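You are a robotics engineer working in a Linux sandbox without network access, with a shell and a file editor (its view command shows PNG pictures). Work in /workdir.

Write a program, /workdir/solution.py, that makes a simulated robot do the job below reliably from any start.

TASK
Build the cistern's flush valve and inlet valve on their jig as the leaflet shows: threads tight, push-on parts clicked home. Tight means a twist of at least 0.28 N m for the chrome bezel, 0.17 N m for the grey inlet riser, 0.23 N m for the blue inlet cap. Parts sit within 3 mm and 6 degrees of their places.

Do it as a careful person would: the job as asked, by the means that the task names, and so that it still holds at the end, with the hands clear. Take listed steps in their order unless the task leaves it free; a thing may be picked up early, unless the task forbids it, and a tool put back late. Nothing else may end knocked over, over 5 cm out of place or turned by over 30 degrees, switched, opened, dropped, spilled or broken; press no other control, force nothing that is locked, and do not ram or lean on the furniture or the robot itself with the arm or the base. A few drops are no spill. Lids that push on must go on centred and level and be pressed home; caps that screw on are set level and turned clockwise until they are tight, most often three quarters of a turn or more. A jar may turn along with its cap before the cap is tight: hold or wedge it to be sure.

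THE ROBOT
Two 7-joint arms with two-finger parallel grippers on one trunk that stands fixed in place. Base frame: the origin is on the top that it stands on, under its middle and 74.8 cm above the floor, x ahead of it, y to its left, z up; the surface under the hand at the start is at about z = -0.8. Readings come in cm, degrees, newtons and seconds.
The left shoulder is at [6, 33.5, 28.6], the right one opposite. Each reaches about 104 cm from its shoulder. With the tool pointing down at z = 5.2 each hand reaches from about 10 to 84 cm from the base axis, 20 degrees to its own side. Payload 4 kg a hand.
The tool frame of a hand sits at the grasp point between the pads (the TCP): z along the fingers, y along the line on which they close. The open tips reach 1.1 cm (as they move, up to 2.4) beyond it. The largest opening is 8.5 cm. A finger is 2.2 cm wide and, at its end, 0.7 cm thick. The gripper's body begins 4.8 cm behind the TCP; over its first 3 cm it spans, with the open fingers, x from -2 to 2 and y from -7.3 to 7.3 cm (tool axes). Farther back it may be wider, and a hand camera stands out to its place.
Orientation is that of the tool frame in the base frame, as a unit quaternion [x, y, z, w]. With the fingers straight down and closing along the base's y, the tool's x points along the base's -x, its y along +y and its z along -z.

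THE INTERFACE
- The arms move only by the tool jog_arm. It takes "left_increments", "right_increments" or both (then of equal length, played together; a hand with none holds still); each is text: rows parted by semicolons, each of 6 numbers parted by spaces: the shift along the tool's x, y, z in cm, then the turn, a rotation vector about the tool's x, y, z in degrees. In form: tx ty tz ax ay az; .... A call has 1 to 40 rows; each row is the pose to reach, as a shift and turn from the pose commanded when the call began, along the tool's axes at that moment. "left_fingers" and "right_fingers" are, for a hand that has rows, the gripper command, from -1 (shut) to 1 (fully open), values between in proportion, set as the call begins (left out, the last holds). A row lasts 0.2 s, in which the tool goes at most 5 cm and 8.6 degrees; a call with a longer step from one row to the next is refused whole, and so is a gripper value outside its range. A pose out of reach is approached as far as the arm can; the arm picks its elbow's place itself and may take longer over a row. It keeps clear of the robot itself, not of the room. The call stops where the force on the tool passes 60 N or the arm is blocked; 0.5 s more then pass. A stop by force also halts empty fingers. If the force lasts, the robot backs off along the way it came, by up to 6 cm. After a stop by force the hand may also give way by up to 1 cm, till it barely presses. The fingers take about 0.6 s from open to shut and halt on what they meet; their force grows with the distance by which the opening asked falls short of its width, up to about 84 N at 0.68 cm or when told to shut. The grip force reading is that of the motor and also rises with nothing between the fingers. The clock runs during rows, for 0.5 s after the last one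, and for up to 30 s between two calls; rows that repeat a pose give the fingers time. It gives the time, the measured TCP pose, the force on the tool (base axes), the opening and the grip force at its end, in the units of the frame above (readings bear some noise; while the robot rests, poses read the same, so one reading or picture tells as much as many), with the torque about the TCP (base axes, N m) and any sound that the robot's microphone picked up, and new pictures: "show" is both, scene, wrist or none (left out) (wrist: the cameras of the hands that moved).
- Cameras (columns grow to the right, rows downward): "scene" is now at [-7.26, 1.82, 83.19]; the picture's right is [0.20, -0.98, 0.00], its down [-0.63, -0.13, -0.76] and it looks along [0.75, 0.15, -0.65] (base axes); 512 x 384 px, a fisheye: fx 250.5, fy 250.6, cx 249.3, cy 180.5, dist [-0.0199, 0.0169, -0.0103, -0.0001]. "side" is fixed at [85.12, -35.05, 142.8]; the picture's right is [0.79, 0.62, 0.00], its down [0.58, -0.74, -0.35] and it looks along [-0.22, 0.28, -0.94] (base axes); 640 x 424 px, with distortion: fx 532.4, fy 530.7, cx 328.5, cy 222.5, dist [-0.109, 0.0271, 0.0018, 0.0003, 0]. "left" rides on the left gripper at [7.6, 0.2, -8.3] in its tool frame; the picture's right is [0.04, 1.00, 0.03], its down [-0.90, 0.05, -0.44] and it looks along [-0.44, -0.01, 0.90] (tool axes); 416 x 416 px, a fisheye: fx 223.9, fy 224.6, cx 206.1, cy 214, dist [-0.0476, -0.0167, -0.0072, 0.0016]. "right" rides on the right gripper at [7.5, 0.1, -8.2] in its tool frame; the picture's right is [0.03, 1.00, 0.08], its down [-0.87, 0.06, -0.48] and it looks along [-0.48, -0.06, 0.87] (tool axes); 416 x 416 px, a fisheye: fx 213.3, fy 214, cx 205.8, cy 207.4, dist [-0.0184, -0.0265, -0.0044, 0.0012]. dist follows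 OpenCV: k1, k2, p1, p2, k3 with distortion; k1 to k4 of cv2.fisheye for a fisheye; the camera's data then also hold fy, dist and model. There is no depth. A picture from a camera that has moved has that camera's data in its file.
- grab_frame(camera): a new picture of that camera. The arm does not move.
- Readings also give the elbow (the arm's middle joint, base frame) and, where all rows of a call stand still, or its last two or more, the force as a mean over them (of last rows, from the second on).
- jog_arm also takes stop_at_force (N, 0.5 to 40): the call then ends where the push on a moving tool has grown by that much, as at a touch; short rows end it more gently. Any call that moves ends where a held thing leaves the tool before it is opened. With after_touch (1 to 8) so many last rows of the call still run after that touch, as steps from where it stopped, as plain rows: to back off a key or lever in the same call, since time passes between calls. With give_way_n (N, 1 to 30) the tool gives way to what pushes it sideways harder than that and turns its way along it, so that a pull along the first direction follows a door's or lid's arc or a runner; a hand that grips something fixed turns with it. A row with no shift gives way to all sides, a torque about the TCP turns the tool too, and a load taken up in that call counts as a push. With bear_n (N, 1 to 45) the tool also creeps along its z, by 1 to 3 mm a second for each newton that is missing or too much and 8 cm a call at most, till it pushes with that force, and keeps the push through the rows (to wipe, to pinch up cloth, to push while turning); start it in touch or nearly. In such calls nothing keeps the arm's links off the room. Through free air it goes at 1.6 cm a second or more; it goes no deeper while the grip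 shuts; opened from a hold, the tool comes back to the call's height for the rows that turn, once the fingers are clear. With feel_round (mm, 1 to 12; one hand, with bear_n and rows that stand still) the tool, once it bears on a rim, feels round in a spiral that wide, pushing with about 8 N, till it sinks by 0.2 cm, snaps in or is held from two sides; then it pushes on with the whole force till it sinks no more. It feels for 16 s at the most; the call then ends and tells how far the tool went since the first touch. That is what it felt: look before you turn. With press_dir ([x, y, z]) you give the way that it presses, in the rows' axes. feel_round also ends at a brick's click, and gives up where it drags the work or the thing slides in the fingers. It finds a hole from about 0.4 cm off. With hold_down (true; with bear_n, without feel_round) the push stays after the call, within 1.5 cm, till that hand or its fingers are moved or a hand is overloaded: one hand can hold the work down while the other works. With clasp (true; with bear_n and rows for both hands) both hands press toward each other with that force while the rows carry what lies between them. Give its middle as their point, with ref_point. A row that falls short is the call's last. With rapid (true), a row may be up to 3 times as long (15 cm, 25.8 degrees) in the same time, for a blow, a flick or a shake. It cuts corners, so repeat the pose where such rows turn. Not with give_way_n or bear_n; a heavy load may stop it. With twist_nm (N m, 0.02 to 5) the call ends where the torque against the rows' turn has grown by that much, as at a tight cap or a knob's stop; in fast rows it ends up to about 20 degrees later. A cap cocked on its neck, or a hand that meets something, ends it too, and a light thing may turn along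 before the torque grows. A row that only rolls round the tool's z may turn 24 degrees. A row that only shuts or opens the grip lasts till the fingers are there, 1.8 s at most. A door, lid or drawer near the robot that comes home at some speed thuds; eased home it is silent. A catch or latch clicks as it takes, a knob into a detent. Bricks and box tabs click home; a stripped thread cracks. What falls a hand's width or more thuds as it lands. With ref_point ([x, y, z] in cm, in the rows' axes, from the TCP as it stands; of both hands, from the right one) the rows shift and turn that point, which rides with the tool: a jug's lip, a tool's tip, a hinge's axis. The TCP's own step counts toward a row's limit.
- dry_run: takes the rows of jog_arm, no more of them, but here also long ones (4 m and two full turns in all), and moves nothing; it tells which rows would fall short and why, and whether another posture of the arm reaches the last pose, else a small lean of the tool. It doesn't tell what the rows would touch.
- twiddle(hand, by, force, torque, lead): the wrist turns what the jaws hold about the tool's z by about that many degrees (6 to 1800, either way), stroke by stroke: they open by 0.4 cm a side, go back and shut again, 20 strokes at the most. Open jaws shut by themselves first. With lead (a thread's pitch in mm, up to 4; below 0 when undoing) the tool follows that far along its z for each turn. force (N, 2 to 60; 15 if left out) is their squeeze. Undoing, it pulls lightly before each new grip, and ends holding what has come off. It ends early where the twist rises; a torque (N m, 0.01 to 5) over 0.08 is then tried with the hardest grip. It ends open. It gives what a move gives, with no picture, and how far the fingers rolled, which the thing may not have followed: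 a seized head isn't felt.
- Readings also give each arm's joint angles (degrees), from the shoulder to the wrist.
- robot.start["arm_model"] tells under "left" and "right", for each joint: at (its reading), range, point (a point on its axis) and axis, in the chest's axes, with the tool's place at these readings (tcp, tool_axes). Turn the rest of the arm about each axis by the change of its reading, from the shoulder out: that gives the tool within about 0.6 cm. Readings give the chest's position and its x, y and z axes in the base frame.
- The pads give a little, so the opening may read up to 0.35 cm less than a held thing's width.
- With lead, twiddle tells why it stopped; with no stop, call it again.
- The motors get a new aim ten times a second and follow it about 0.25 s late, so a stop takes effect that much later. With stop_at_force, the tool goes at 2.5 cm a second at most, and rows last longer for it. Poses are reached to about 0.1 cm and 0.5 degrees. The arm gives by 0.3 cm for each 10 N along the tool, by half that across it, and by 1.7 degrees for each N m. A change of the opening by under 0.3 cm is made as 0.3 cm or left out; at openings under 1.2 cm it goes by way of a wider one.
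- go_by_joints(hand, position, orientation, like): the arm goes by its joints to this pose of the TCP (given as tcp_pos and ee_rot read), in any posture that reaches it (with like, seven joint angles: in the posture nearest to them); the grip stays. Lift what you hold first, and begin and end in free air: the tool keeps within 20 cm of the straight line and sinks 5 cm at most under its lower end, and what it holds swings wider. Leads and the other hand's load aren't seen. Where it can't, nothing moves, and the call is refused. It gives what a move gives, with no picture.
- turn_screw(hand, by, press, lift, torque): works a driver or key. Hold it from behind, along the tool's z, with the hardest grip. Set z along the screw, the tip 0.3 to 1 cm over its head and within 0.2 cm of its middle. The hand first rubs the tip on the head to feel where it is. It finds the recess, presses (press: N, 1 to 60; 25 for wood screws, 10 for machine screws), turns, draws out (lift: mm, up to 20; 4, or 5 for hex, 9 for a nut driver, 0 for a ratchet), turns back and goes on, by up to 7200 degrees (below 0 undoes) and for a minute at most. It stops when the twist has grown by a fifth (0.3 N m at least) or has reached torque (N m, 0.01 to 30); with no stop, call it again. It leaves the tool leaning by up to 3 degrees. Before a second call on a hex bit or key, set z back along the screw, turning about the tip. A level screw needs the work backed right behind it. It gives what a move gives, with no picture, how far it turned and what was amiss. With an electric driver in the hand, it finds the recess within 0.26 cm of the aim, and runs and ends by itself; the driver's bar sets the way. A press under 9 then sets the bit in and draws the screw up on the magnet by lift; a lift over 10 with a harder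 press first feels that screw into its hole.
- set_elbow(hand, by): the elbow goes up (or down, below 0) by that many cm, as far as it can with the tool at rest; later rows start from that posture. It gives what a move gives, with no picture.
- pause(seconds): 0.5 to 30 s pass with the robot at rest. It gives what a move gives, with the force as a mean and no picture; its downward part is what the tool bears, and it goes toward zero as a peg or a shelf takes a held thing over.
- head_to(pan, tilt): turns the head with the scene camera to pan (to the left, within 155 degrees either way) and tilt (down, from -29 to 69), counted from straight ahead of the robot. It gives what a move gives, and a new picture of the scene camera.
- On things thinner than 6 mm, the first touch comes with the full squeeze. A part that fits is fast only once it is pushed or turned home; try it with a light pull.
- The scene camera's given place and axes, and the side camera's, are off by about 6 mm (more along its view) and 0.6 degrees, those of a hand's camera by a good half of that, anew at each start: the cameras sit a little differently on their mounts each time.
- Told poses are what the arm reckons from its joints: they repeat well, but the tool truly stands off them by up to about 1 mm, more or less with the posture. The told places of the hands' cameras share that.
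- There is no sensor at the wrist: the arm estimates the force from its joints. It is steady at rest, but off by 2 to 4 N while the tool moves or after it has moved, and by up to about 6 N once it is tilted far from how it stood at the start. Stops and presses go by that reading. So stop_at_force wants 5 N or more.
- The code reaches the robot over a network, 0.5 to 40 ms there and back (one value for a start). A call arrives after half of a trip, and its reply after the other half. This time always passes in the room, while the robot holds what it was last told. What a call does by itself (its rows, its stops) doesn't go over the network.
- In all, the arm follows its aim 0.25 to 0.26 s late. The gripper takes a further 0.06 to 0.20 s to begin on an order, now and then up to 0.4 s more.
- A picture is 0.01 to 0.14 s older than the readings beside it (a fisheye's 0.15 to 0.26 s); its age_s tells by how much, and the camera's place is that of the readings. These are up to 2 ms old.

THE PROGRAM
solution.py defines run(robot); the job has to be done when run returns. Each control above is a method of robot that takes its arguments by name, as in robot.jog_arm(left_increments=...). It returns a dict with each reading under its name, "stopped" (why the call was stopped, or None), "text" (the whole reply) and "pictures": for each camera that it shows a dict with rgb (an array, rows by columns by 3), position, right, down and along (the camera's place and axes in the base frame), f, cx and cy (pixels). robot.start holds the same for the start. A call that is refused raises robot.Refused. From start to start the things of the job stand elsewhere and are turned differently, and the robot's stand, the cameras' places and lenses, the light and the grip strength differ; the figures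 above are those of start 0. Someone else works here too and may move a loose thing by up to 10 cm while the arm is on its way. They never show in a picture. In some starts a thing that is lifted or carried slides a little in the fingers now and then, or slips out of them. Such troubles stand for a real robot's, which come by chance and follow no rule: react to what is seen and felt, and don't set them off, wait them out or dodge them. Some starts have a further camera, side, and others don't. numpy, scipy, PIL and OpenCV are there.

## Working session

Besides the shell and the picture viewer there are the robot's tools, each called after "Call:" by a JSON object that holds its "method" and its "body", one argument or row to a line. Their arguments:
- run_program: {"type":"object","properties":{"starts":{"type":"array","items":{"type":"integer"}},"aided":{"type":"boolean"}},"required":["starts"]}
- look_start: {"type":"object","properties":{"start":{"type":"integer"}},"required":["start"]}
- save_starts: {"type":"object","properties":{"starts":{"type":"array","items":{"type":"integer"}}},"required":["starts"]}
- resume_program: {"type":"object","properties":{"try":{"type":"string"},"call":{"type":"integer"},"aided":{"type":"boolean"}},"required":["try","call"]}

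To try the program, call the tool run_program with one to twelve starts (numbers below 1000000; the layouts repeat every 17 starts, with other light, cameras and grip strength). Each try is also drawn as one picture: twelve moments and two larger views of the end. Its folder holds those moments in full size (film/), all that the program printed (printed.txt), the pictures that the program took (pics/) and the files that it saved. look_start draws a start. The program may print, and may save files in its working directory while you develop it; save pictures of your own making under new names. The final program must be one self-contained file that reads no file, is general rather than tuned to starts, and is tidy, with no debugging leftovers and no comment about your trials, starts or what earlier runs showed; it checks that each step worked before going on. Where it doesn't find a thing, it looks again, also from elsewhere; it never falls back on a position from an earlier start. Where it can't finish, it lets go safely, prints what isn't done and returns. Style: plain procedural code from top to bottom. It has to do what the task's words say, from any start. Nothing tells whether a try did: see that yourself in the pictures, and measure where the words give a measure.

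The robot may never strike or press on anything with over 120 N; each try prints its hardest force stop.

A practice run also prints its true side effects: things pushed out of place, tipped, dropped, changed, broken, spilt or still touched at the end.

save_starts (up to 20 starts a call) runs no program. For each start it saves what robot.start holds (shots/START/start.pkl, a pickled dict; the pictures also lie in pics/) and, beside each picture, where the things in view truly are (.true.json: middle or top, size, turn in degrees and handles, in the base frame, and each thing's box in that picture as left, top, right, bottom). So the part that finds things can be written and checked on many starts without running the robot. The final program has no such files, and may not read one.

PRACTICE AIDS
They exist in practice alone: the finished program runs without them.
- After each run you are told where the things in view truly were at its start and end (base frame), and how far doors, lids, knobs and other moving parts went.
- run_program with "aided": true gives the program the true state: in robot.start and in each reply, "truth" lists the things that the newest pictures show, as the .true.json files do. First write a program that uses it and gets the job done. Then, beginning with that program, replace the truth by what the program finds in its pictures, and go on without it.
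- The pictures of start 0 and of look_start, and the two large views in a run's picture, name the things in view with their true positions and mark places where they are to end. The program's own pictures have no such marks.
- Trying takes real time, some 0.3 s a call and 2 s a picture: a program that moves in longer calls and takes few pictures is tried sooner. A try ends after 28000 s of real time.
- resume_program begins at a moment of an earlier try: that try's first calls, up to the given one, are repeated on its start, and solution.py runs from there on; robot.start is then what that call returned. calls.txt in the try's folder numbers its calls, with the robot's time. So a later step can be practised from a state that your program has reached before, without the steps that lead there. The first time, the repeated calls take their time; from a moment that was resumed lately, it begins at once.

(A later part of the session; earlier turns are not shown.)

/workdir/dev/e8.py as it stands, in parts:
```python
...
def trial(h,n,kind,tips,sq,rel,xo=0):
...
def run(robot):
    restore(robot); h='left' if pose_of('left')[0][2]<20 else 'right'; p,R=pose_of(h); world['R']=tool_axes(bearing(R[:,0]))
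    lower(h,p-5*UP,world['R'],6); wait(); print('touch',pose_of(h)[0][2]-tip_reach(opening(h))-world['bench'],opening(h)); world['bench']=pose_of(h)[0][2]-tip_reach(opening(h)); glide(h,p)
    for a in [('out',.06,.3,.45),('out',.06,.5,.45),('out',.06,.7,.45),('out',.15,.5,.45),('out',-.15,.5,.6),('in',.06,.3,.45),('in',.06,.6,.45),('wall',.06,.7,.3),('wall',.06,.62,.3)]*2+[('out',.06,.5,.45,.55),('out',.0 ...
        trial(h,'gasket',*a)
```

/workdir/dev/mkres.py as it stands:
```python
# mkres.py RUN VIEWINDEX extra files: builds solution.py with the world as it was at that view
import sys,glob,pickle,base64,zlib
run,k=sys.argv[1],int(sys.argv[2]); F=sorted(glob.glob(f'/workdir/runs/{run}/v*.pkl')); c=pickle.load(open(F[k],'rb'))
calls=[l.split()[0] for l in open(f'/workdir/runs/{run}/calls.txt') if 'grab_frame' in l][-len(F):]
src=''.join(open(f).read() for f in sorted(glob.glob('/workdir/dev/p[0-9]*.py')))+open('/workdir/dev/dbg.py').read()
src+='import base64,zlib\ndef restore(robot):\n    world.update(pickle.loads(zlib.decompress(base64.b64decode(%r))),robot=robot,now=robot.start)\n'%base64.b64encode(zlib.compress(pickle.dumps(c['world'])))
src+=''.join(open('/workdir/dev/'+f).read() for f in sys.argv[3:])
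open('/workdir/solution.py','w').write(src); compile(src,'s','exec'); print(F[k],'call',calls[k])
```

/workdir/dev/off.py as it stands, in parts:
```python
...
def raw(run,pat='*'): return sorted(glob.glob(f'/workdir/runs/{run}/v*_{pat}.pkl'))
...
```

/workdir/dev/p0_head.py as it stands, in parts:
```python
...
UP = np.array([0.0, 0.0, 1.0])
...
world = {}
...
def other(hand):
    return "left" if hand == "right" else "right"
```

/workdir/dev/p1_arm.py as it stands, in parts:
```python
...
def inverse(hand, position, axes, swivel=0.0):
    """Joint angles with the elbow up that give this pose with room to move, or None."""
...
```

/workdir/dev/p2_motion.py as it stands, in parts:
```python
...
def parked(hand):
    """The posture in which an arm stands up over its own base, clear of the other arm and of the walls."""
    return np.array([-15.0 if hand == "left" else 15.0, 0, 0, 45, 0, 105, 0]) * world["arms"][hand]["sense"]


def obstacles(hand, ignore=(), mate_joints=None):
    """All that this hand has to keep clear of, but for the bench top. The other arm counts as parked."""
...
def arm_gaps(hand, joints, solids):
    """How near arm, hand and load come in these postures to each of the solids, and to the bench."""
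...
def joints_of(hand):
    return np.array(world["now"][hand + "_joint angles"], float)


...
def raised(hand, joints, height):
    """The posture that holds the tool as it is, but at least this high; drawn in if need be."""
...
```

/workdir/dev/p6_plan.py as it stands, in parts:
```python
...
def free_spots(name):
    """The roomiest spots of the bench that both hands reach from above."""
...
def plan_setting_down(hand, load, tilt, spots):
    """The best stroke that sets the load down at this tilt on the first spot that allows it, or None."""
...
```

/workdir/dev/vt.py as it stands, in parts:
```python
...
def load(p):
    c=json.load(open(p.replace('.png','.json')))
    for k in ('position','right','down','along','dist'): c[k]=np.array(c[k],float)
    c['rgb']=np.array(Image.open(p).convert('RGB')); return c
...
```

```bash
cd /workdir/dev; cat p5_parts.py; cat sv.py zt.py mk.sh; ls ../runs
```

```text
# ---------------------------------------------------------------- finding the parts

# Ranges of log brightness, red over green and green over blue, in light that shows the bench as WOOD.
WOOD = np.array([5.07, 0.16, 0.35])
TINTS = {
    "gasket": [(0, 4.1), (-0.05, 0.3), (-0.05, 0.7)],
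    "seat": [(4.4, 5.1), (-0.05, 0.1), (-0.05, 0.12)],
    "seal": [(4.1, 4.9), (0.7, 2), (-0.2, 0.8)],
    "tube": [(4.8, 6), (0, 0.13), (0, 0.26)],
    "float": [(3.6, 5), (-1, -0.2), (-1, -0.2)],
    "tower": [(4.8, 6), (0, 0.13), (0, 0.26)],
    "bezel": [(4.4, 6), (-0.05, 0.13), (-0.05, 0.26)],
    "ring": [(4.1, 5.4), (-2, -0.25), (-0.1, 0.3)],
    "button": [(4, 5.3), (-1, -0.2), (0.3, 2)],
    "riser": [(4.3, 5), (0, 0.12), (0, 0.18)],
    "cup": [(0, 4.3), (-0.05, 0.2), (-0.05, 0.35)],
    "filter": [(4.6, 5.3), (0.03, 0.25), (0.6, 2)],
    "diaphragm": [(4.3, 5), (0.42, 0.75), (0.35, 1.4)],
    "cap": [(3.8, 5), (-1, -0.2), (-1, -0.25)],
}

# How far the axis is from upright when a part lies on its side; the thin rings never do.
LYING = {"seat": 69, "tube": 95, "float": 90, "tower": 90, "bezel": 80, "ring": 90, "button": 90, "riser": 92,
         "cup": 90, "filter": 78, "diaphragm": 90, "cap": 90}
STEMMED = ("tube", "button", "riser", "filter")

# A cap on its head shows all the edges of an upright one; the bezel's reflections fake edges.
UPSIDE_DOWN_ODDS = {"cap": 1.05, "bezel": 0.75}

# The most distinct parts are sought first, so that later ones are not mistaken for them.
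SEARCH_ORDER = ("seal", "ring", "float", "cap", "button", "cup", "seat", "tube", "tower", "riser", "diaphragm",
                "filter", "gasket", "bezel")


def score_of(part):
    return part["score"]


def either_way_up(name):
    return len(RINGS[name]) == 1


def flesh(name):
    """Points spread through the part's thick sections, in its own frame and at its true size."""
    rings, k = shape(name)[shape(name)[:, 3] > 0.8], np.arange(36)
    low, high, inner, outer = rings[k % len(rings)].T
    radius = 0.35 * inner + 0.65 * outer
    return np.c_[radius * np.cos(2.4 * k), radius * np.sin(2.4 * k), low + (high - low) * (0.1 + 0.8 * (k * 0.29 % 1))]


def waist(name):
    """The height of the middle of the part's bulk."""
    low, high, _, outer = shape(name).T
    return np.average((low + high) / 2, weights=(high - low) * outer ** 2)


def middle_of(name, part):
    return part["foot"] + waist(name) * part["axis"]


def likeness(view, name):
    """For each pixel, from 0 to 1, how much it has the part's colour rather than the bench's."""
    wood = tint(world["wood"][view["hand"]])
    colour = tint(blur(view["log"], 0.6))
    unlike_wood = 1 - np.exp(-(((colour - wood) / np.float32([0.7, 0.12, 0.15])) ** 2).sum(axis=2))
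    colour -= np.float32((wood - WOOD) * [1, 0.4, 0.5])
    low, high = np.float32(TINTS[name]).T
    excess = (colour - np.clip(colour, low, high)) / np.float32([0.2, 0.08, 0.1])
    return unlike_wood * np.exp(-(excess ** 2).sum(axis=2))


def stands_over(body, pose, spots):
    return np.all(np.abs(to_body(pose, spots))[..., :2] < body["boxes"][0][4:], axis=-1)


def resting(name, spots, axis):
    """The foot of a part that rests with its middle over these spots: on the bench, the jig's plate or a rack."""
    rings = shape(name)
    lowest = (rings[:, :2] * axis[2] - rings[:, 3:] * np.hypot(axis[0], axis[1])).min()
    on_rack = RACK["boxes"][0][3] * world["scale"]
    if axis[2] > 0.99 and name in STEMMED:
        on_rack -= rings[0, 1]
    ground = JIG["boxes"][0][3] * world["scale"] * stands_over(JIG, world["jig"], spots)
    ground = ground + on_rack * sum(stands_over(RACK, rack, spots) for rack in world["racks"])
    feet = spots - waist(name) * axis
    feet[..., 2] = world["bench"] + ground - lowest
    return feet


def on_open_bench(spots):
    """Which spots are on the bench and under neither the leaflet nor the robot."""
    jig, sheet = world["jig"], world["screens"][1][1]
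    from_sheet = (spots - sheet[0]) @ about("z", bearing(sheet[1][:, 0])) / sheet[2]
    free = np.all(np.abs((spots - jig[0]) @ jig[1])[..., :2] < (63, 40), axis=-1)
    free &= (np.abs(from_sheet[..., 0]) > 21) | (from_sheet[..., 1] < 0)
    for hand in HANDS:
        free &= np.abs(spots - world["arms"][hand]["shoulder"])[..., :2].max(axis=-1) > 6
    return free & (np.hypot(spots[..., 0], spots[..., 1]) > 6)


def screens_for(name):
    return world["screens"] + [(body_of(n), pose_from(part)) for n, part in world["parts"].items() if n != name]


def best_views(views, point, screens, count):
    clear = [view for view in views if in_sight(view, point[None], screens)[0]]
    return sorted(clear, key=lambda view: np.linalg.norm(view["eye"] - point))[:count]


def rim_map(views, grid, cell, radius):
    """For each point of a level grid, how clearly the views show a circle of this radius round it."""
    total, count = 0.0, 0.5
    for view in views:
        pixels = project(view, grid)
        flat = blur(sample(view["log"], pixels), 0.7)
        dx, dy = cv2.Sobel(flat, cv2.CV_32F, 1, 0) / 8, cv2.Sobel(flat, cv2.CV_32F, 0, 1) / 8
        xx, yy, xy = (np.einsum("ijk,ijk->ij", a, b) for a, b in ((dx, dx), (dy, dy), (dx, dy)))
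        seen = sample(view["free"], pixels)
        total, count = total + seen / (xx + yy + 0.035 ** 2) * np.array([xx - yy, 2 * xy]), count + seen
    x, y, _ = np.moveaxis(plane_grid((0, 0), cell * (radius // cell + 3), cell, 0), 2, 0)
    ring = np.exp(-((np.hypot(x, y) - radius) / cell) ** 2)
    ring /= ring.sum() * (x * x + y * y + 1e-6)
    return sum(cv2.filter2D(field / count, -1, ring * way) for field, way in zip(total, (x * x - y * y, 2 * x * y)))


def standing_places(name, views, images, middle, half, axis):
    """Places with the axis straight up or down at which the part's widest rim shows."""
    rings = shape(name)
    radius, along = max((r, z * axis[2]) for low, high, _, r in rings for z in (low, high))
    if name in ("tube", "riser") and axis[2] > 0:
        radius, along = rings[-1, 3], length(name)
    feet = resting(name, plane_grid(middle, half, 0.25, 0), axis).astype(np.float32)
    rims = feet + np.float32(along * UP)
    colour = blur(plane_map(views, images, rims[::2, ::2]), 1.4 * radius)
    score = rim_map(views, rims, 0.25, radius) * np.minimum(0.05 + cv2.resize(colour, rims.shape[1::-1]), 0.25)
    return [{"foot": feet[peak].astype(float), "axis": axis} for peak in peaks(score * on_open_bench(feet), 4, 12)]


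def lying_places(name, views, images, middle, half, screens):
    """Places on its side, round the patches of its colour, at which the part's outline shows."""
    tilt, radius, found = np.radians(LYING[name]), shape(name)[:, 3].max(), []
    axes = [level(yaw) * np.sin(tilt) + UP * np.cos(tilt) for yaw in range(0, 180 if either_way_up(name) else 360, 12)]
    grid = middle_of(name, {"foot": resting(name, plane_grid(middle, half, 0.5, 0), axes[0]), "axis": axes[0]})
    colour = plane_map(views, images, grid)
    patches = (blur(colour, 1.2 * radius) - 0.8 * blur(colour, 4 * radius)) * on_open_bench(grid)
    for peak in peaks(patches, 8, 4):
        near = best_views(views, grid[peak], screens, 3)
        if not near or patches[peak] < 0.3 * patches.max():
            continue
        spots = plane_grid(grid[peak], 0.6 + length(name) / 5, 0.25, 0).reshape(-1, 3)
        for axis in axes:
            feet = resting(name, spots, axis)
            central = {"foot": feet[len(feet) // 2], "axis": axis}
            matches = []
            for view in near:
                points, _, normals = seen_edges(view, body_of(name), pose_from(central), screens, 5.0)
                matches.append(edge_match(view, project(view, points + (feet - central["foot"])[:, None]), normals))
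            scores = np.hstack(matches).sum(axis=1) / (np.hstack(matches).shape[1] + 5)
            best = np.argsort(-scores)[:30]
            scores = scores[best] * plane_map(views, images, feet[best, None] + flesh(name) @ swing(UP, axis).T).mean(axis=1)
            found.append({"foot": feet[best[np.argmax(scores)]], "axis": axis, "score": scores.max()})
    return sorted(found, key=score_of)[-10:]


def settle(name, part, views, screens, spread=0.4):
    """The resting part's place moved onto the edges in the views, with a score from 0 to 1."""
    middle = middle_of(name, part)
    lying = abs(part["axis"][2]) < 0.9
    reach = np.clip(spread * views[0]["focal"][0] / np.linalg.norm(views[0]["eye"] - middle), 2.5, 8)
    pose = fit(views, body_of(name), pose_from(part), (spread, spread, 0.03, 0, 0, 10 * lying, 0), screens,
               pivot=middle, reaches=(reach, 0.8 * reach, 0.5 * reach + 1, 2, 1.5))
    return {"foot": pose[0], "axis": pose[1][:, 2], "score": edge_score(views, body_of(name), pose, screens)}


def colour_share(name, part, views, images):
    return plane_map(views, images, part["foot"] + flesh(name) @ swing(UP, part["axis"]).T).mean()


def overlaps(name, part, screens):
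    """Whether much of the part would be inside something else."""
    points = part["foot"] + flesh(name) @ swing(UP, part["axis"]).T
    solids = [solid for body, pose in screens if body != RACK for solid in solids_of(body, pose)]
    return np.mean(gaps(np.c_[points, np.zeros(len(points))], solids).min(axis=0) < 0) > 0.12


def rate(name, place, views, images, screens):
    """A place settled on the views and scored by outline and colour."""
    near = best_views(views, middle_of(name, place), screens, 8 if name == "tower" else 4)
    if not near or overlaps(name, place, screens):
        return dict(place, score=0.0)
    part = settle(name, place, near, screens)
    share = colour_share(name, part, views, images)
    if name != "bezel":
        part["score"] *= min(0.15 + 3 * share, 0.7 + 0.4 * share)
    return part


def variants(name, part, views):
    """Places nearby for which this one may have been mistaken."""
    foot, axis = part["foot"], part["axis"]
    if abs(axis[2]) > 0.9:
        places = [{"foot": foot + 0.5 * level(way), "axis": axis} for way in (0, 90, 180, 270)]
        return places + [{"foot": foot + 0.7 * UP, "axis": axis}] * (name in STEMMED and len(views) > 2)
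    places = [{"foot": foot + by * axis * [1, 1, 0], "axis": axis} for by in (-1, -0.5, 0.5, 1)]
    return places + [{"foot": foot + (length(name) + by) * axis * [1, 1, 0], "axis": axis * [-1, -1, 1]}
                     for by in (-1, 0, 1)]


def polish(name, part, views, images, screens):
    for _ in range(3):
        best = max((rate(name, place, views, images, screens) for place in variants(name, part, views)), key=score_of)
        if best["score"] < part["score"] + 0.01:
            break
        part = best
    return part


def search(name, views, middle, half):
    """The part's likeliest place within half of middle: standing, lying or upside down. Or None."""
    images, screens, best = [likeness(view, name) for view in views], screens_for(name), {"score": 0.22}
    ways = [(UP, 1.0)] + [(None, 0.95)] * (name in LYING)
    ways += [(-UP, UPSIDE_DOWN_ODDS.get(name, 0.9))] * (not either_way_up(name))
    for axis, odds in ways:
        if best["score"] > 0.55 and odds < 1:
            continue
        if axis is None:
            places = lying_places(name, views, images, middle, half, screens)
        else:
            places = standing_places(name, views, images, middle, half, axis)
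        for part in sorted((rate(name, place, views, images, screens) for place in places), key=score_of)[:-3:-1]:
            if part["score"] > 0.5 * best["score"]:
                part = polish(name, part, views, images, screens)
                best = max(best, dict(part, score=odds * part["score"]), key=score_of)
    return best if "foot" in best else None


# sv.py half ncols size run:pattern[:name] ...   crops round the part, with and without overlay
exec(open('/workdir/dev/off.py').read())
half,nc,size=map(int,sys.argv[1:4]); ims=[]
for a in sys.argv[4:]:
    a=a.split(':'); 
    F=raw(a[0],a[1]) if not a[1].lstrip('-').isdigit() else [raw(a[0])[int(a[1])]]
    for f in F:
        c=pickle.load(open(f,'rb')); world.update(c['world']); v=mk(c); h=c['hand']; n=a[2] if len(a)>2 else world.get('step')
        L=world['held'].get(h); P=held_part(h) if L and L['name']==n else world['parts'].get(n) or home_of(n)
        u=project(v,middle_of(n,P)[None])[0]; k=size/2/half; M=np.array([[k,0,size/2-k*u[0]],[0,k,size/2-k*u[1]]])
        m=gam(cv2.warpAffine(v['rgb'],M,(size,size),flags=cv2.INTER_CUBIC),.6).copy()
        if os.environ.get('OV'):
            for q in seen_edges(v,body_of(n),pose_from(P),(),4.0)[1]@M[:,:2].T+M[:,2]: cv2.circle(m,(int(round(q[0])),int(round(q[1]))),1,(255,0,255),-1)
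        ims.append(label(m,a[0][9:]+' '+os.path.basename(f)[1:-4]))
tile(ims,nc,'/tmp/t.png')
# zt.py half ncols size run:idx ...  crops round the finger tips
exec(open('/workdir/dev/off.py').read())
half,nc,size=map(int,sys.argv[1:4]); ims=[]
for a in sys.argv[4:]:
    a=a.split(':'); F=raw(a[0],a[1]) if not a[1].lstrip('-').isdigit() else [raw(a[0])[int(a[1])]]
    for f in F:
        c=pickle.load(open(f,'rb')); world.update(c['world']); v=mk(c)
        u=project(v,(v['tcp']+2.2*v['tool'][:,2])[None])[0]; k=size/2/half; H=int(size*.72); M=np.array([[k,0,size/2-k*u[0]],[0,k,H/2-k*u[1]]])
        ims.append(label(gam(cv2.warpAffine(v['rgb'],M,(size,H),flags=cv2.INTER_CUBIC),.5).copy(),a[0][9:]+' '+os.path.basename(f)[1:-4]))
tile(ims,nc,'/tmp/t.png')
cd /workdir/dev; cat p[0-9]*.py "$@" > ../solution.py; python3 -m py_compile ../solution.py && echo built $(wc -l < ../solution.py)
002_start1
003_start1
005_start1
006_start0
007_start10
007_start11
007_start12
007_start13
007_start15
007_start16
007_start17
007_start2
007_start3
007_start4
007_start6
007_start9
008_start1
009_start1
010_start0
010_start1
010_start10
010_start13
010_start14
010_start15
010_start16
010_start2
010_start4
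010_start5
010_start7
010_start8
012_start1
012_start14
012_start3
012_start4
013_start1
014_start3
015_start1
015_start14
015_start3
016_start14
017_start14
```

```bash
cd /workdir; ls . start0/pics; ls runs/015_start14 runs/017_start14 | head -80; cat runs/017_start14/printed.txt | head -30; cat dev/off.py
```

```text
.:
__pycache__
dev
pics
runs
shots
solution.py
start0

start0/pics:
000_left.json
000_left.png
000_right.json
000_right.png
000_scene.json
000_scene.png
000_side.json
000_side.png
runs/015_start14:
calls.txt
film
film.png
log.txt
pics
printed.txt
solution.py
v000_overview-.pkl
v001_overview-.pkl
v002_overview-.pkl
v003_overview-.pkl
v004_overview-.pkl
v005_overview-.pkl
v006_overview-.pkl
v007_overview-.pkl
v008_closeups-.pkl
v009_closeups-.pkl
v010_closeups-.pkl
v011_closeups-.pkl
v012_closeups-.pkl
v013_closeups-.pkl
v014_closeups-.pkl
v015_closeups-.pkl
v016_closeups-.pkl
v017_closeups-.pkl
v018_pick-gasket.pkl
v019_pick-gasket.pkl
v020_mountpart-gasket.pkl
v021_mountpart-gasket.pkl
v022_mountpart-gasket.pkl
v023_mountpart-gasket.pkl
v024_pick-seat.pkl
v025_pick-seat.pkl
v026_mountpart-seat.pkl
v027_mountpart-seat.pkl
v028_mountpart-seat.pkl
v029_mountpart-seat.pkl
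v030_pick-seal.pkl
v031_pick-seal.pkl
v032_mountpart-seal.pkl
v033_mountpart-seal.pkl
v034_mountpart-seal.pkl
v035_mountpart-seal.pkl
v036_pick-tube.pkl
v037_pick-tube.pkl
v038_mountpart-tube.pkl
v039_mountpart-tube.pkl
v040_mountpart-tube.pkl
v041_mountpart-tube.pkl
v042_pick-float.pkl
v043_pick-float.pkl
v044_setdown-float.pkl
v045_pick-float.pkl
v046_pick-float.pkl
v047_mountpart-float.pkl
v048_mountpart-float.pkl
v049_mountpart-float.pkl
v050_mountpart-float.pkl
v051_pick-tower.pkl
v052_pick-tower.pkl
v053_run-tower.pkl
world.pkl

runs/017_start14:
calls.txt
film
film.png
log.txt
pics
printed.txt
solution.py
v000_T-gasket.pkl
v001_trial-gasket.pkl
v002_T-gasket.pkl
v003_T-gasket.pkl
v004_T-gasket.pkl
v005_T-gasket.pkl
v006_T-gasket.pkl
touch 0.09798757559231097 7.45
gas out 0.06 0.3 0.45 0 | tips 0.04 sq 0.34 F-1| mid-tips -0.7 thick 5.2 F9| moved [ 0.6 -0.3 -2.3]
shaken [ 34.8 -24.1   1.9]
shaken [ 34.8 -24.1   1.9]
shaken [ 34.8 -24.1   1.9]
Traceback (most recent call last):
  File "solution.py", line 1585, in run
    trial(h,'gasket',*a)
    ~~~~~^^^^^^^^^^^^^^^
  File "solution.py", line 1580, in trial
    if c2[2]>b+1.2: raise Trouble('stuck')
                    ^^^^^^^^^^^^^^^^^^^^^^
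<run_path>.Trouble: stuck
# offline helpers
import sys,types,time,os; sys.path.insert(0,'/workdir/dev')
import vt, pickle, glob, json
from vt import tile, gam, truth0
for _f in sorted(glob.glob('/workdir/dev/p[0-9]*.py')): exec(compile(open(_f).read(),_f,'exec'))
np.set_printoptions(precision=2,suppress=True,linewidth=170)
FULL={'gasket':'black base gasket','seat':'grey valve seat','seal':'red flush seal','tube':'white overflow tube','float':'blue float','tower':'white valve tower','bezel':'chrome bezel','ring':'teal ring button','button':'green centre button','riser':'grey inlet riser','cup':'black float cup','filter':'yellow inlet filter','diaphragm':'orange diaphragm','cap':'blue inlet cap'}
SC=np.array([1.005,0.966,1.03,1.026,1.03,1.012,1.035,0.986,0.987,0.984,0.965,1.035,0.973,0.979,1.017,1.021,0.992])/1.0355
def reset():
    world.clear()
    world['robot']=types.SimpleNamespace(start=pickle.load(open('/workdir/shots/1/start.pkl','rb')))
    world['arms']={h:measure_arm(h) for h in HANDS}
    world.update(now=world['robot'].start,held={},parts={},fixtures=[],bench=-0.4,scale=0.966,mounts={h:np.zeros(6) for h in HANDS})
reset()
def mk(c):
    if isinstance(c,str): f=c; c=pickle.load(open(f,'rb')); c['file']=f
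    world['now']=c['read']; v=make_view(c['hand'],c); v['rgb']=c['rgb']; v['tag']=c['tag']; v['truth']=c.get('truth'); v['raw']=c; return v
def raw(run,pat='*'): return sorted(glob.glob(f'/workdir/runs/{run}/v*_{pat}.pkl'))
def overlay(v,items,size=300,half=None,screens=(),g=0.65):
    px=[seen_edges(v,b,p,screens,2.0)[1] for b,p in items]; P=np.vstack(px)
    if not len(P): P=project(v,items[0][1][0][None]); P=np.clip(P,0,416)
    c=(P.max(0)+P.min(0))/2; half=half or (P.max(0)-P.min(0)).max()/2*1.15+6
    k=size/2/half; M=np.array([[k,0,size/2-k*c[0]],[0,k,size/2-k*c[1]]])
    m=gam(cv2.warpAffine(v['rgb'],M,(size,size),flags=cv2.INTER_CUBIC),g).copy()
    for q,col in zip(px,[(255,0,255),(0,255,0),(0,255,255),(255,255,0)]*9):
        for u in q@M[:,:2].T+M[:,2]: cv2.circle(m,(int(round(u[0])),int(round(u[1]))),1,col,-1)
    return m
def label(m,s):
    cv2.putText(m,s,(2,12),0,0.42,(0,0,0),3); cv2.putText(m,s,(2,12),0,0.42,(255,255,0),1); return m
def circle_stats(items,body,xy=False,screens=()):
    """items: (view, pose); prints per circle the best change of radius and height"""
    circles=sorted({(x,y,z,r) for x,y,lo,hi,i,o in body['rings'] for z in (lo,hi) for r in (i,o) if r>0})
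    rows={c:[] for c in circles}; sides={(x,y,lo,hi,o):[] for x,y,lo,hi,i,o in body['rings']}
    for v,pose in items:
        P,px,nr=seen_edges(v,body,pose,screens,2.0)
        if not len(P): continue
        miss,tr=nearest_edges(v,px,nr,2.5)
        pull=np.stack([((project(v,P+0.01*e)-px)*nr).sum(1)/0.01 for e in np.eye(3)],1)@pose[1]*pose[2]
        L=to_body(pose,P)
        for c in circles:
            d=L[:,:2]-c[:2]; k=(abs(np.hypot(*d.T)-c[3])<1e-4)&(abs(L[:,2]-c[2])<1e-4)
            rows[c].append(np.c_[(pull[k,:2]*unit(d[k])).sum(1),pull[k,2],pull[k,:2],miss[k],tr[k]])
        for c in sides:
            d=L[:,:2]-c[:2]; k=(abs(np.hypot(*d.T)-c[4])<1e-4)&(L[:,2]>c[2]+1e-3)&(L[:,2]<c[3]-1e-3)
            sides[c].append(miss[k]/(pull[k,:2]*unit(d[k])).sum(1))
    for c in circles:
        A=np.vstack(rows[c]); n=4 if xy else 2
        if len(A)<15: continue
        x=np.zeros(n)
        for w in (1.5,1,.7,.7,.7):
            W=A[:,5]/(1+((A[:,4]-A[:,:n]@x)/w)**2)**2; x=np.linalg.solve((A[:,:n].T*W)@A[:,:n]+np.eye(n)*30,(A[:,:n].T*W)@A[:,4])
        print('  z%.2f r%.2f:'%(c[2],c[3]),np.round(x,2),'t%.1f'%W.mean(),end=';')
    print('  sides',[(c[4],round(float(np.median(np.concatenate(s))),2)) for c,s in sides.items() if len(np.concatenate(s))])
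SURV={int(d.split('start')[1]):os.path.basename(d) for d in glob.glob('/workdir/runs/00[67]_start*')}
SURV=dict(sorted(SURV.items()))
def true_part(t,name):
    L=length(name); c=np.array(t['centre']); tilt=t.get('tilt',0) or 0
    ax=UP if tilt<5 else (-UP if tilt>170 else level(t['yaw']+90)*np.sin(np.radians(tilt))+UP*np.cos(np.radians(tilt)))
    return {'foot':c-ax*L/2,'axis':ax}
R10={i:'010_start%d'%i for i in (0,1,2,4,5,7,8,10,13,14,15,16)}
def load10(i):
    reset(); world.update(pickle.load(open(f'/workdir/dev/w{i}.pkl','rb')))
    V=[mk(f) for f in raw(R10[i])]; T=truth0(i)
    for v in V:
        for t in v['truth']: T[t['name']]=t
    return V,T
def true_bench(T):
    z=[]
    for n in ('seat','float','cup','bezel','ring','cap','diaphragm'):
        t=T[FULL[n]]; z+=[t['foot_top_z'][0],t['foot_top_z'][1]-length(n),t['centre'][2]-length(n)/2]
    return np.mean(z)
```

View /workdir/start0/pics/000_scene.png

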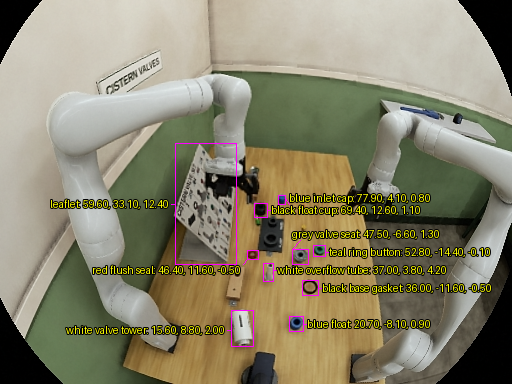

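```bash
cd /workdir/dev; python3 - <<'E'
s=open('e8.py').read()
i=s.index("    for a in [")
s=s[:i]+"""    for a in [('in',.06,.3,.45),('in',.06,.6,.45),('in',.06,.9,.45),('in',.15,.6,.45),('in',.25,.6,.45),('in',-.1,.6,.65),('in',.06,.6,.45,.25),('in',.06,.6,0),('in',.06,.6,-.1),('wall',.06,.7,.3),('wall',.06,.62,.3),('wall',.06,.7,.1),('wall',.06,.62,.1)]:
        trial(h,'gasket',*a)
"""
open('e8.py','w').write(s)
E
python3 mkres.py 015_start14 18 e8.py
```

```text
/workdir/runs/015_start14/v018_pick-gasket.pkl call 93
```

Call:
{"method": "resume_program", "body": {
  "try": "015_start14",
  "call": 93,
  "aided": true
}}

```text
start 14: the program ran to its end; ended at 451 s after 238 calls; force stops 0; side effects: none; picture: runs/018_start14/film.png
truly, at the start (base frame, cm): black base gasket middle [34.3, -23.6, -0.4]; red flush seal middle [43.2, 2.9, -0.4]; white overflow tube middle [18.8, -6.7, 4.4], turned 127.0 degrees; blue float middle [10.4, -4.7, 1.0], turned 142.0 degrees; green centre button middle [37.3, -0.9, 1.7], turned -136.0 degrees; black float cup middle [45.6, -16.8, 1.2], turned -84.0 degrees; yellow inlet filter middle [55.0, -26.8, 0.9], turned -84.0 degrees; orange diaphragm middle [53.1, -19.3, -0.3], turned 73.0 degrees; grey valve seat middle [38.9, -15.1, 1.4], turned 115.0 degrees; white valve tower middle [19.5, 19.3, 2.1], turned -179.0 degrees; chrome bezel middle [17.9, 0.5, 0.3], turned -16.0 degrees; teal ring button middle [60.2, -15.9, 0.0], turned -101.0 degrees; grey inlet riser middle [72.4, -4.0, 7.7], turned -14.0 degrees; blue inlet cap middle [67.8, -17.0, 0.9], turned -9.0 degrees; leaflet middle [62.6, 17.8, 11.6], turned -18.0 degrees
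truly, at the end (base frame, cm): black base gasket middle [33.8, -21.7, -0.4]; red flush seal middle [43.2, 2.9, -0.4]; white overflow tube middle [18.8, -6.7, 4.4], turned 127.0 degrees; blue float middle [10.4, -4.7, 1.0], turned 142.0 degrees; green centre button middle [37.3, -0.9, 1.7], turned -136.0 degrees; black float cup middle [45.6, -16.8, 1.2], turned -84.0 degrees; yellow inlet filter middle [55.0, -26.8, 0.9], turned -84.0 degrees; orange diaphragm middle [53.1, -19.3, -0.3], turned 73.0 degrees; grey valve seat middle [38.9, -15.1, 1.4], turned 115.0 degrees; white valve tower middle [19.5, 19.3, 2.1], turned -179.0 degrees; chrome bezel middle [17.9, 0.5, 0.3], turned -16.0 degrees; teal ring button middle [60.2, -15.9, 0.0], turned -101.0 degrees; grey inlet riser middle [72.4, -4.0, 7.7], turned -14.0 degrees; blue inlet cap middle [67.8, -17.0, 0.9], turned -9.0 degrees
touch 0.09798757559231097 7.45
gas in 0.06 0.3 0.45 0 | tips 0.10 sq 3.01 F-1| mid-tips -2.7 thick 0.8 F1| moved [-1.   0.1  0. ]
gas in 0.06 0.6 0.45 0 | tips 0.05 sq 2.72 F-2| mid-tips 0.4 thick 0.6 F-1| moved [-0.2  0.   0. ]
gas in 0.06 0.9 0.45 0 | tips -0.02 sq 2.49 F-1| mid-tips 0.4 thick 0.8 F-2| moved [-0.1 -0.   0. ]
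gas in 0.15 0.6 0.45 0 | tips 0.19 sq 2.78 F-2| mid-tips 0.1 thick 1.2 F-2| moved [-0.1 -0.   0. ]
gas in 0.25 0.6 0.45 0 | tips 0.22 sq 2.78 F-1| mid-tips -2.9 thick 0.8 F-0| moved [-0.5  1.1  0. ]
gas in -0.1 0.6 0.65 0 | tips 0.01 sq 2.81 F-1| mid-tips 0.4 thick 0.8 F0| moved [-0.1 -0.   0. ]
gas in 0.06 0.6 0.45 0.25 | tips 0.05 sq 2.78 F-1| mid-tips 0.4 thick 0.8 F-0| moved [ 0.5 -0.   0. ]
gas in 0.06 0.6 0 0 | tips 0.06 sq 2.78 F-1| mid-tips 0.3 thick 0.8 F-2| moved [-0.1  0.1  0. ]
gas in 0.06 0.6 -0.1 0 | tips 0.07 sq 2.78 F-2| mid-tips 0.4 thick 0.6 F-0| moved [0. 0. 0.]
gas wall 0.06 0.7 0.3 0 | tips 0.05 sq 4.90 F-2| mid-tips -2.7 thick 0.8 F-1| moved [-0.1 -2.1  0. ]
gas wall 0.06 0.62 0.3 0 | tips 0.08 sq 5.13 F-1| mid-tips 0.2 thick 1.0 F-2| moved [-0.   0.1  0. ]
gas wall 0.06 0.7 0.1 0 | tips 0.08 sq 4.84 F-1| mid-tips -2.7 thick 0.8 F6| moved [-0.1  0.6  0. ]
gas wall 0.06 0.62 0.1 0 | tips 0.01 sq 5.04 F-1| mid-tips 0.2 thick 1.2 F-1| moved [-0.1  0.1  0. ]
```

```bash
cd /workdir/runs; tail -n 12 015_start1/log.txt | cut -c1-220; tail -n 5 015_start1/calls.txt | cut -c1-420; tail -n 6 015_start14/log.txt | cut -c1-200; python3 - <<'E'
import pickle
s=pickle.load(open('/workdir/shots/1/start.pkl','rb')); print(s['arm_model']['left']['range'])
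E
```

```text
  TRUTH tower [28.5, 41.2, 1.9] tilt 90 yaw -47.0 [-0.8, 4.6] h-2.88 err [ 0.03 -0.06 -0.03]
   glide<pick<transfer t525 l [27.87 42.08  8.05]  F [ 0.2 -1.6  2.4] Tz0.01 w 7.29 0.0  
   glide<lower<pick t528 l [27.96 42.13  2.6 ]  F [ 0.4 -0.8  2.3] Tz0.07 w 7.29 0.1  
   glide<aim<pick t529 l [27.89 42.07  2.58]  F [ 0.9 -1.   3.2] Tz0.01 w 7.29 0.1  
   set_fingers<pick<transfer< t530 l [27.9  42.08  2.59]  F [ 1.1 -1.1  3.2] Tz0.02 w 5.31 46.9  
   wait<look<pick<transfer<pu t531 l [27.89 42.08  2.59]  F [ 0.8 -0.9  3.7] Tz0.03 w 5.31 46.7  
 load tower [-6.18 -0.03  2.36] moved [-0.04 -0.03 -0.01] [0.02 0.18 0.09] score 0.70
  TRUTH tower [28.5, 41.2, 1.9] tilt 90 yaw 43.0 [-0.8, 4.6] h-2.88 err [ 0.04 -0.1  -0.01]
   pick<transfer<put_aside t533 l [27.89 42.07 10.05]  F [ 0.4 -1.2  1. ] Tz-0.09 w 5.31 46.9  
   go_joints<route<park<trave t534 r [ 42.41 -23.14  66.07]  F [ 0.  -1.6 -2.4] Tz0.27 w 6.04 0.0  
TROUBLE a way by the joints was refused: it found no way there; nothing moved
   wait<look<_run_code t535 r [ 42.42 -23.14  66.06]  F [ 0.  -1.5 -2.4] Tz0.26 w 6.04 0.1  
340 531.4 s grab_frame
341 533.0 s jog_arm
342 534.1 s go_by_joints
343 535.1 s pause
344 535.2 s grab_frame
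 load tower [-5.49  0.01  4.44] moved [-0.05  0.01  0.  ] [-0.03  0.01 -0.04] score 0.57
  TRUTH tower [19.6, 19.3, 2.1] tilt 90 yaw 94.0 [-0.8, 5.0] h-2.78 err [ 0.06  0.12 -0.08]
   pick<transfer<put_aside t525 r [18.29 19.33 10.03]  F [-0.6 -0.7 -3.6] Tz-0.09 w 5.68 72.8  
   go_joints<route<park<trave t526 l [42.36 23.13 66.08]  F [-1.9 -0.4 -1.4] Tz-0.04 w 6.0 0.1  
TROUBLE there is no clear way for the right arm
   wait<look<_run_code t528 l [42.36 23.13 66.08]  F [-1.9 -0.3 -1.4] Tz-0.04 w 6.0 0.1  
[[-175.0, 175.0], [-126.0, 126.0], [-175.0, 175.0], [2.0, 145.0], [-175.0, 175.0], [-117.0, 117.0], [-175.0, 175.0]]
```

```bash
cd /workdir/dev; export OMP_NUM_THREADS=1 OPENBLAS_NUM_THREADS=1; cat > t_route.py <<'E'
exec(open('/workdir/dev/off.py').read())
for run in sys.argv[1:]:
    c=pickle.load(open(raw(run)[-1],'rb')); world.update(c['world']); world['now']=c['read']
    h=list(world['held'])[0]; L=world['held'][h]
    d=plan_setting_down(h,L,0,free_spots(L['name'])); goal=inverse(h,d['position']+7*UP,d['axes'])
    print(run,h,d['position'],d['axes'][:,2],'start',joints_of(h),'goal',goal,'mate',joints_of(other(h)),parked(other(h)))
    start=joints_of(h); solids=obstacles(h,mate_joints=joints_of(other(h)))
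    wanted = np.minimum(2.5, arm_gaps(h, [start, goal], solids) - 0.25)
    for height in (-10, 12, 18, 24, 30, 36, 42, 50):
        way = [start, raised(h, start, height), raised(h, goal, height), goal]
        if any(s is None for s in way): print(height,[s is None for s in way]); continue
        o=[]
        for a,b in zip(way,way[1:]):
            room=arm_gaps(h,np.linspace(a, b, int(np.abs(b - a).max() / 2.0) + 2),solids); k=np.argmax(wanted-room); o.append('%d:%.1f'%(k,room[k]))
        print(height,way[1].round(),way[2].round(),o)
    print(len(solids),len(world['fixtures']),list(world['parts']))
E
python3 t_route.py 015_start1 015_start14
```

```text
015_start1 left [49.18 17.7   5.74] [-0.25 -0.93 -0.25] start [-41.5  22.8   1.2 131.6 -22.8  42.6 -73.4] goal [-15.02  62.64   0.    87.89 -56.74  91.2  154.61] mate [ 21.5  -0.1   6.9  45.1  -0.4 105.1   0.3] [ 15.   0.  -0.  45.  -0. 105.  -0.]
-10 [-42.  23.   1. 132. -23.  43. -73.] [-15.  63.   0.  88. -57.  91. 155.] ['53:7.3', '7:3.0', '6:5.8']
12 [-41.  20.   1. 130. -21.  47. -76.] [-15.  63.   0.  88. -57.  91. 155.] ['53:7.3', '7:3.7', '6:5.8']
18 [-41.  11.   1. 125. -18.  59. -82.] [-15.  57.   0.  89. -57.  94. 151.] ['53:7.3', '17:6.5', '6:5.8']
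24 [-41.   5.   1. 119. -16.  71. -86.] [-15.  50.   0.  89. -57.  97. 145.] ['19:7.2', '17:6.5', '6:5.8']
30 [-41.   1.   1. 111. -15.  83. -89.] [-15.  44.   0.  87. -59. 101. 139.] ['19:6.8', '17:6.5', '17:5.8']
36 [-41.  -1.   1. 102. -15.  94. -92.] [-15.  39.   0.  84. -60. 106. 131.] ['19:6.5', '17:6.5', '17:5.2']
42 [-41.  -2.   1.  91. -15. 105. -95.] [-15.  35.   0.  79. -63. 110. 123.] ['19:6.0', '17:6.5', '17:4.5']
50 [False, True, True, False]
53 18 ['ring', 'cap', 'button', 'cup', 'riser', 'diaphragm', 'filter', 'bezel', 'gasket', 'seat', 'seal', 'tube', 'float']
015_start14 right [29.78 20.58  6.17] [ 0.41  0.71 -0.57] start [94.8 46.  -1.7 89.7 44.6 56.9 56.1] goal [ 70.26  38.47  -0.   128.   -12.31 -41.64   3.2 ] mate [ 21.   -0.3   5.7  45.5   0.3 104.7  -0.1] [ 15.   0.   0.  45.   0. 105.   0.]
-10 [95. 46. -2. 90. 45. 57. 56.] [ 70.  38.  -0. 128. -12. -42.   3.] ['48:2.7', '53:-3.2', '53:6.8']
12 [95. 44. -2. 89. 43. 59. 58.] [ 70.  38.  -0. 128. -12. -42.   3.] ['48:2.7', '53:-2.2', '53:6.8']
18 [95. 39. -2. 86. 40. 65. 64.] [ 70.  31.  -0. 127. -15. -33.   7.] ['49:2.3', '48:0.4', '53:6.8']
24 [95. 35. -2. 81. 38. 72. 70.] [ 70.  22.  -0. 123. -23. -21.  15.] ['49:1.7', '49:-0.3', '53:6.8']
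30 [95. 32. -2. 75. 36. 79. 76.] [ 70.  15.  -0. 119. -47. -11.  40.] ['49:1.0', '49:-0.9', '53:6.8']
36 [95. 30. -2. 67. 36. 87. 82.] [ 70.   9.  -0. 112.  63.   9. -69.] ['49:0.2', '49:1.0', '53:6.8']
42 [95. 30. -2. 56. 36. 96. 88.] [ 70.   5.  -0. 104.  28.  18. -33.] ['49:-0.9', '49:1.2', '53:6.8']
50 [ 95.  33.  -2.  35.  38. 110.  99.] [ 70.   3.  -0.  92.  16.  31. -20.] ['49:-3.1', '49:1.3', '51:4.1']
53 18 ['ring', 'cap', 'button', 'cup', 'riser', 'diaphragm', 'filter', 'bezel', 'gasket', 'seat', 'seal', 'tube', 'float']
```

```bash
cd /workdir; ls pics | head; ls runs/002_start1 runs/003_start1 runs/007_start2 | head -90 | tr '\n' ' '; ls /tmp/*.png
```

```text
runs/002_start1: calls.txt film film.png pics printed.txt solution.py  runs/003_start1: calls.txt film film.png pics printed.txt solution.py v000_cal.pkl v001_cal.pkl v002_cal.pkl v003_cal.pkl v004_cal.pkl v005_cal.pkl v006_cal.pkl v007_cal.pkl v008_jig.pkl v009_jig.pkl v010_jig.pkl v011_open.pkl v012_open.pkl v013_open.pkl v014_open.pkl v015_open.pkl v016_cal.pkl v017_cal.pkl v018_cal.pkl v019_cal.pkl v020_cal.pkl v021_cal.pkl v022_cal.pkl v023_cal.pkl v024_jig.pkl v025_jig.pkl v026_jig.pkl  runs/007_start2: calls.txt film film.png pics printed.txt solution.py v000_survey.pkl v001_survey.pkl v002_survey.pkl v003_survey.pkl v004_survey.pkl v005_survey.pkl v006_survey.pkl v007_survey.pkl /tmp/j.png
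/tmp/l0.png
/tmp/l1.png
/tmp/l2.png
/tmp/s2.png
/tmp/side.png
/tmp/t.png
/tmp/u.png
```

```bash
cd /workdir; python3 -c "
from PIL import Image
import glob
for f in sorted(glob.glob('/tmp/l?.png')): print(f, Image.open(f).size)"; ls runs/002_start1/pics
```

```text
/tmp/l0.png (1560, 1040)
/tmp/l1.png (1560, 1040)
/tmp/l2.png (1560, 1040)
000_left.json
000_left.png
000_right.json
000_right.png
000_scene.json
000_scene.png
000_side.json
000_side.png
003_right.json
003_right.png
006_right.json
006_right.png
008_right.json
008_right.png
010_right.json
010_right.png
012_right.json
012_right.png
014_right.json
014_right.png
016_right.json
016_right.png
019_right.json
019_right.png
021_right.json
021_right.png
023_right.json
023_right.png
025_right.json
025_right.png
027_right.json
027_right.png
029_right.json
029_right.png
032_right.json
032_right.png
034_right.json
034_right.png
036_right.json
036_right.png
038_right.json
038_right.png
040_right.json
040_right.png
042_right.json
042_right.png
```

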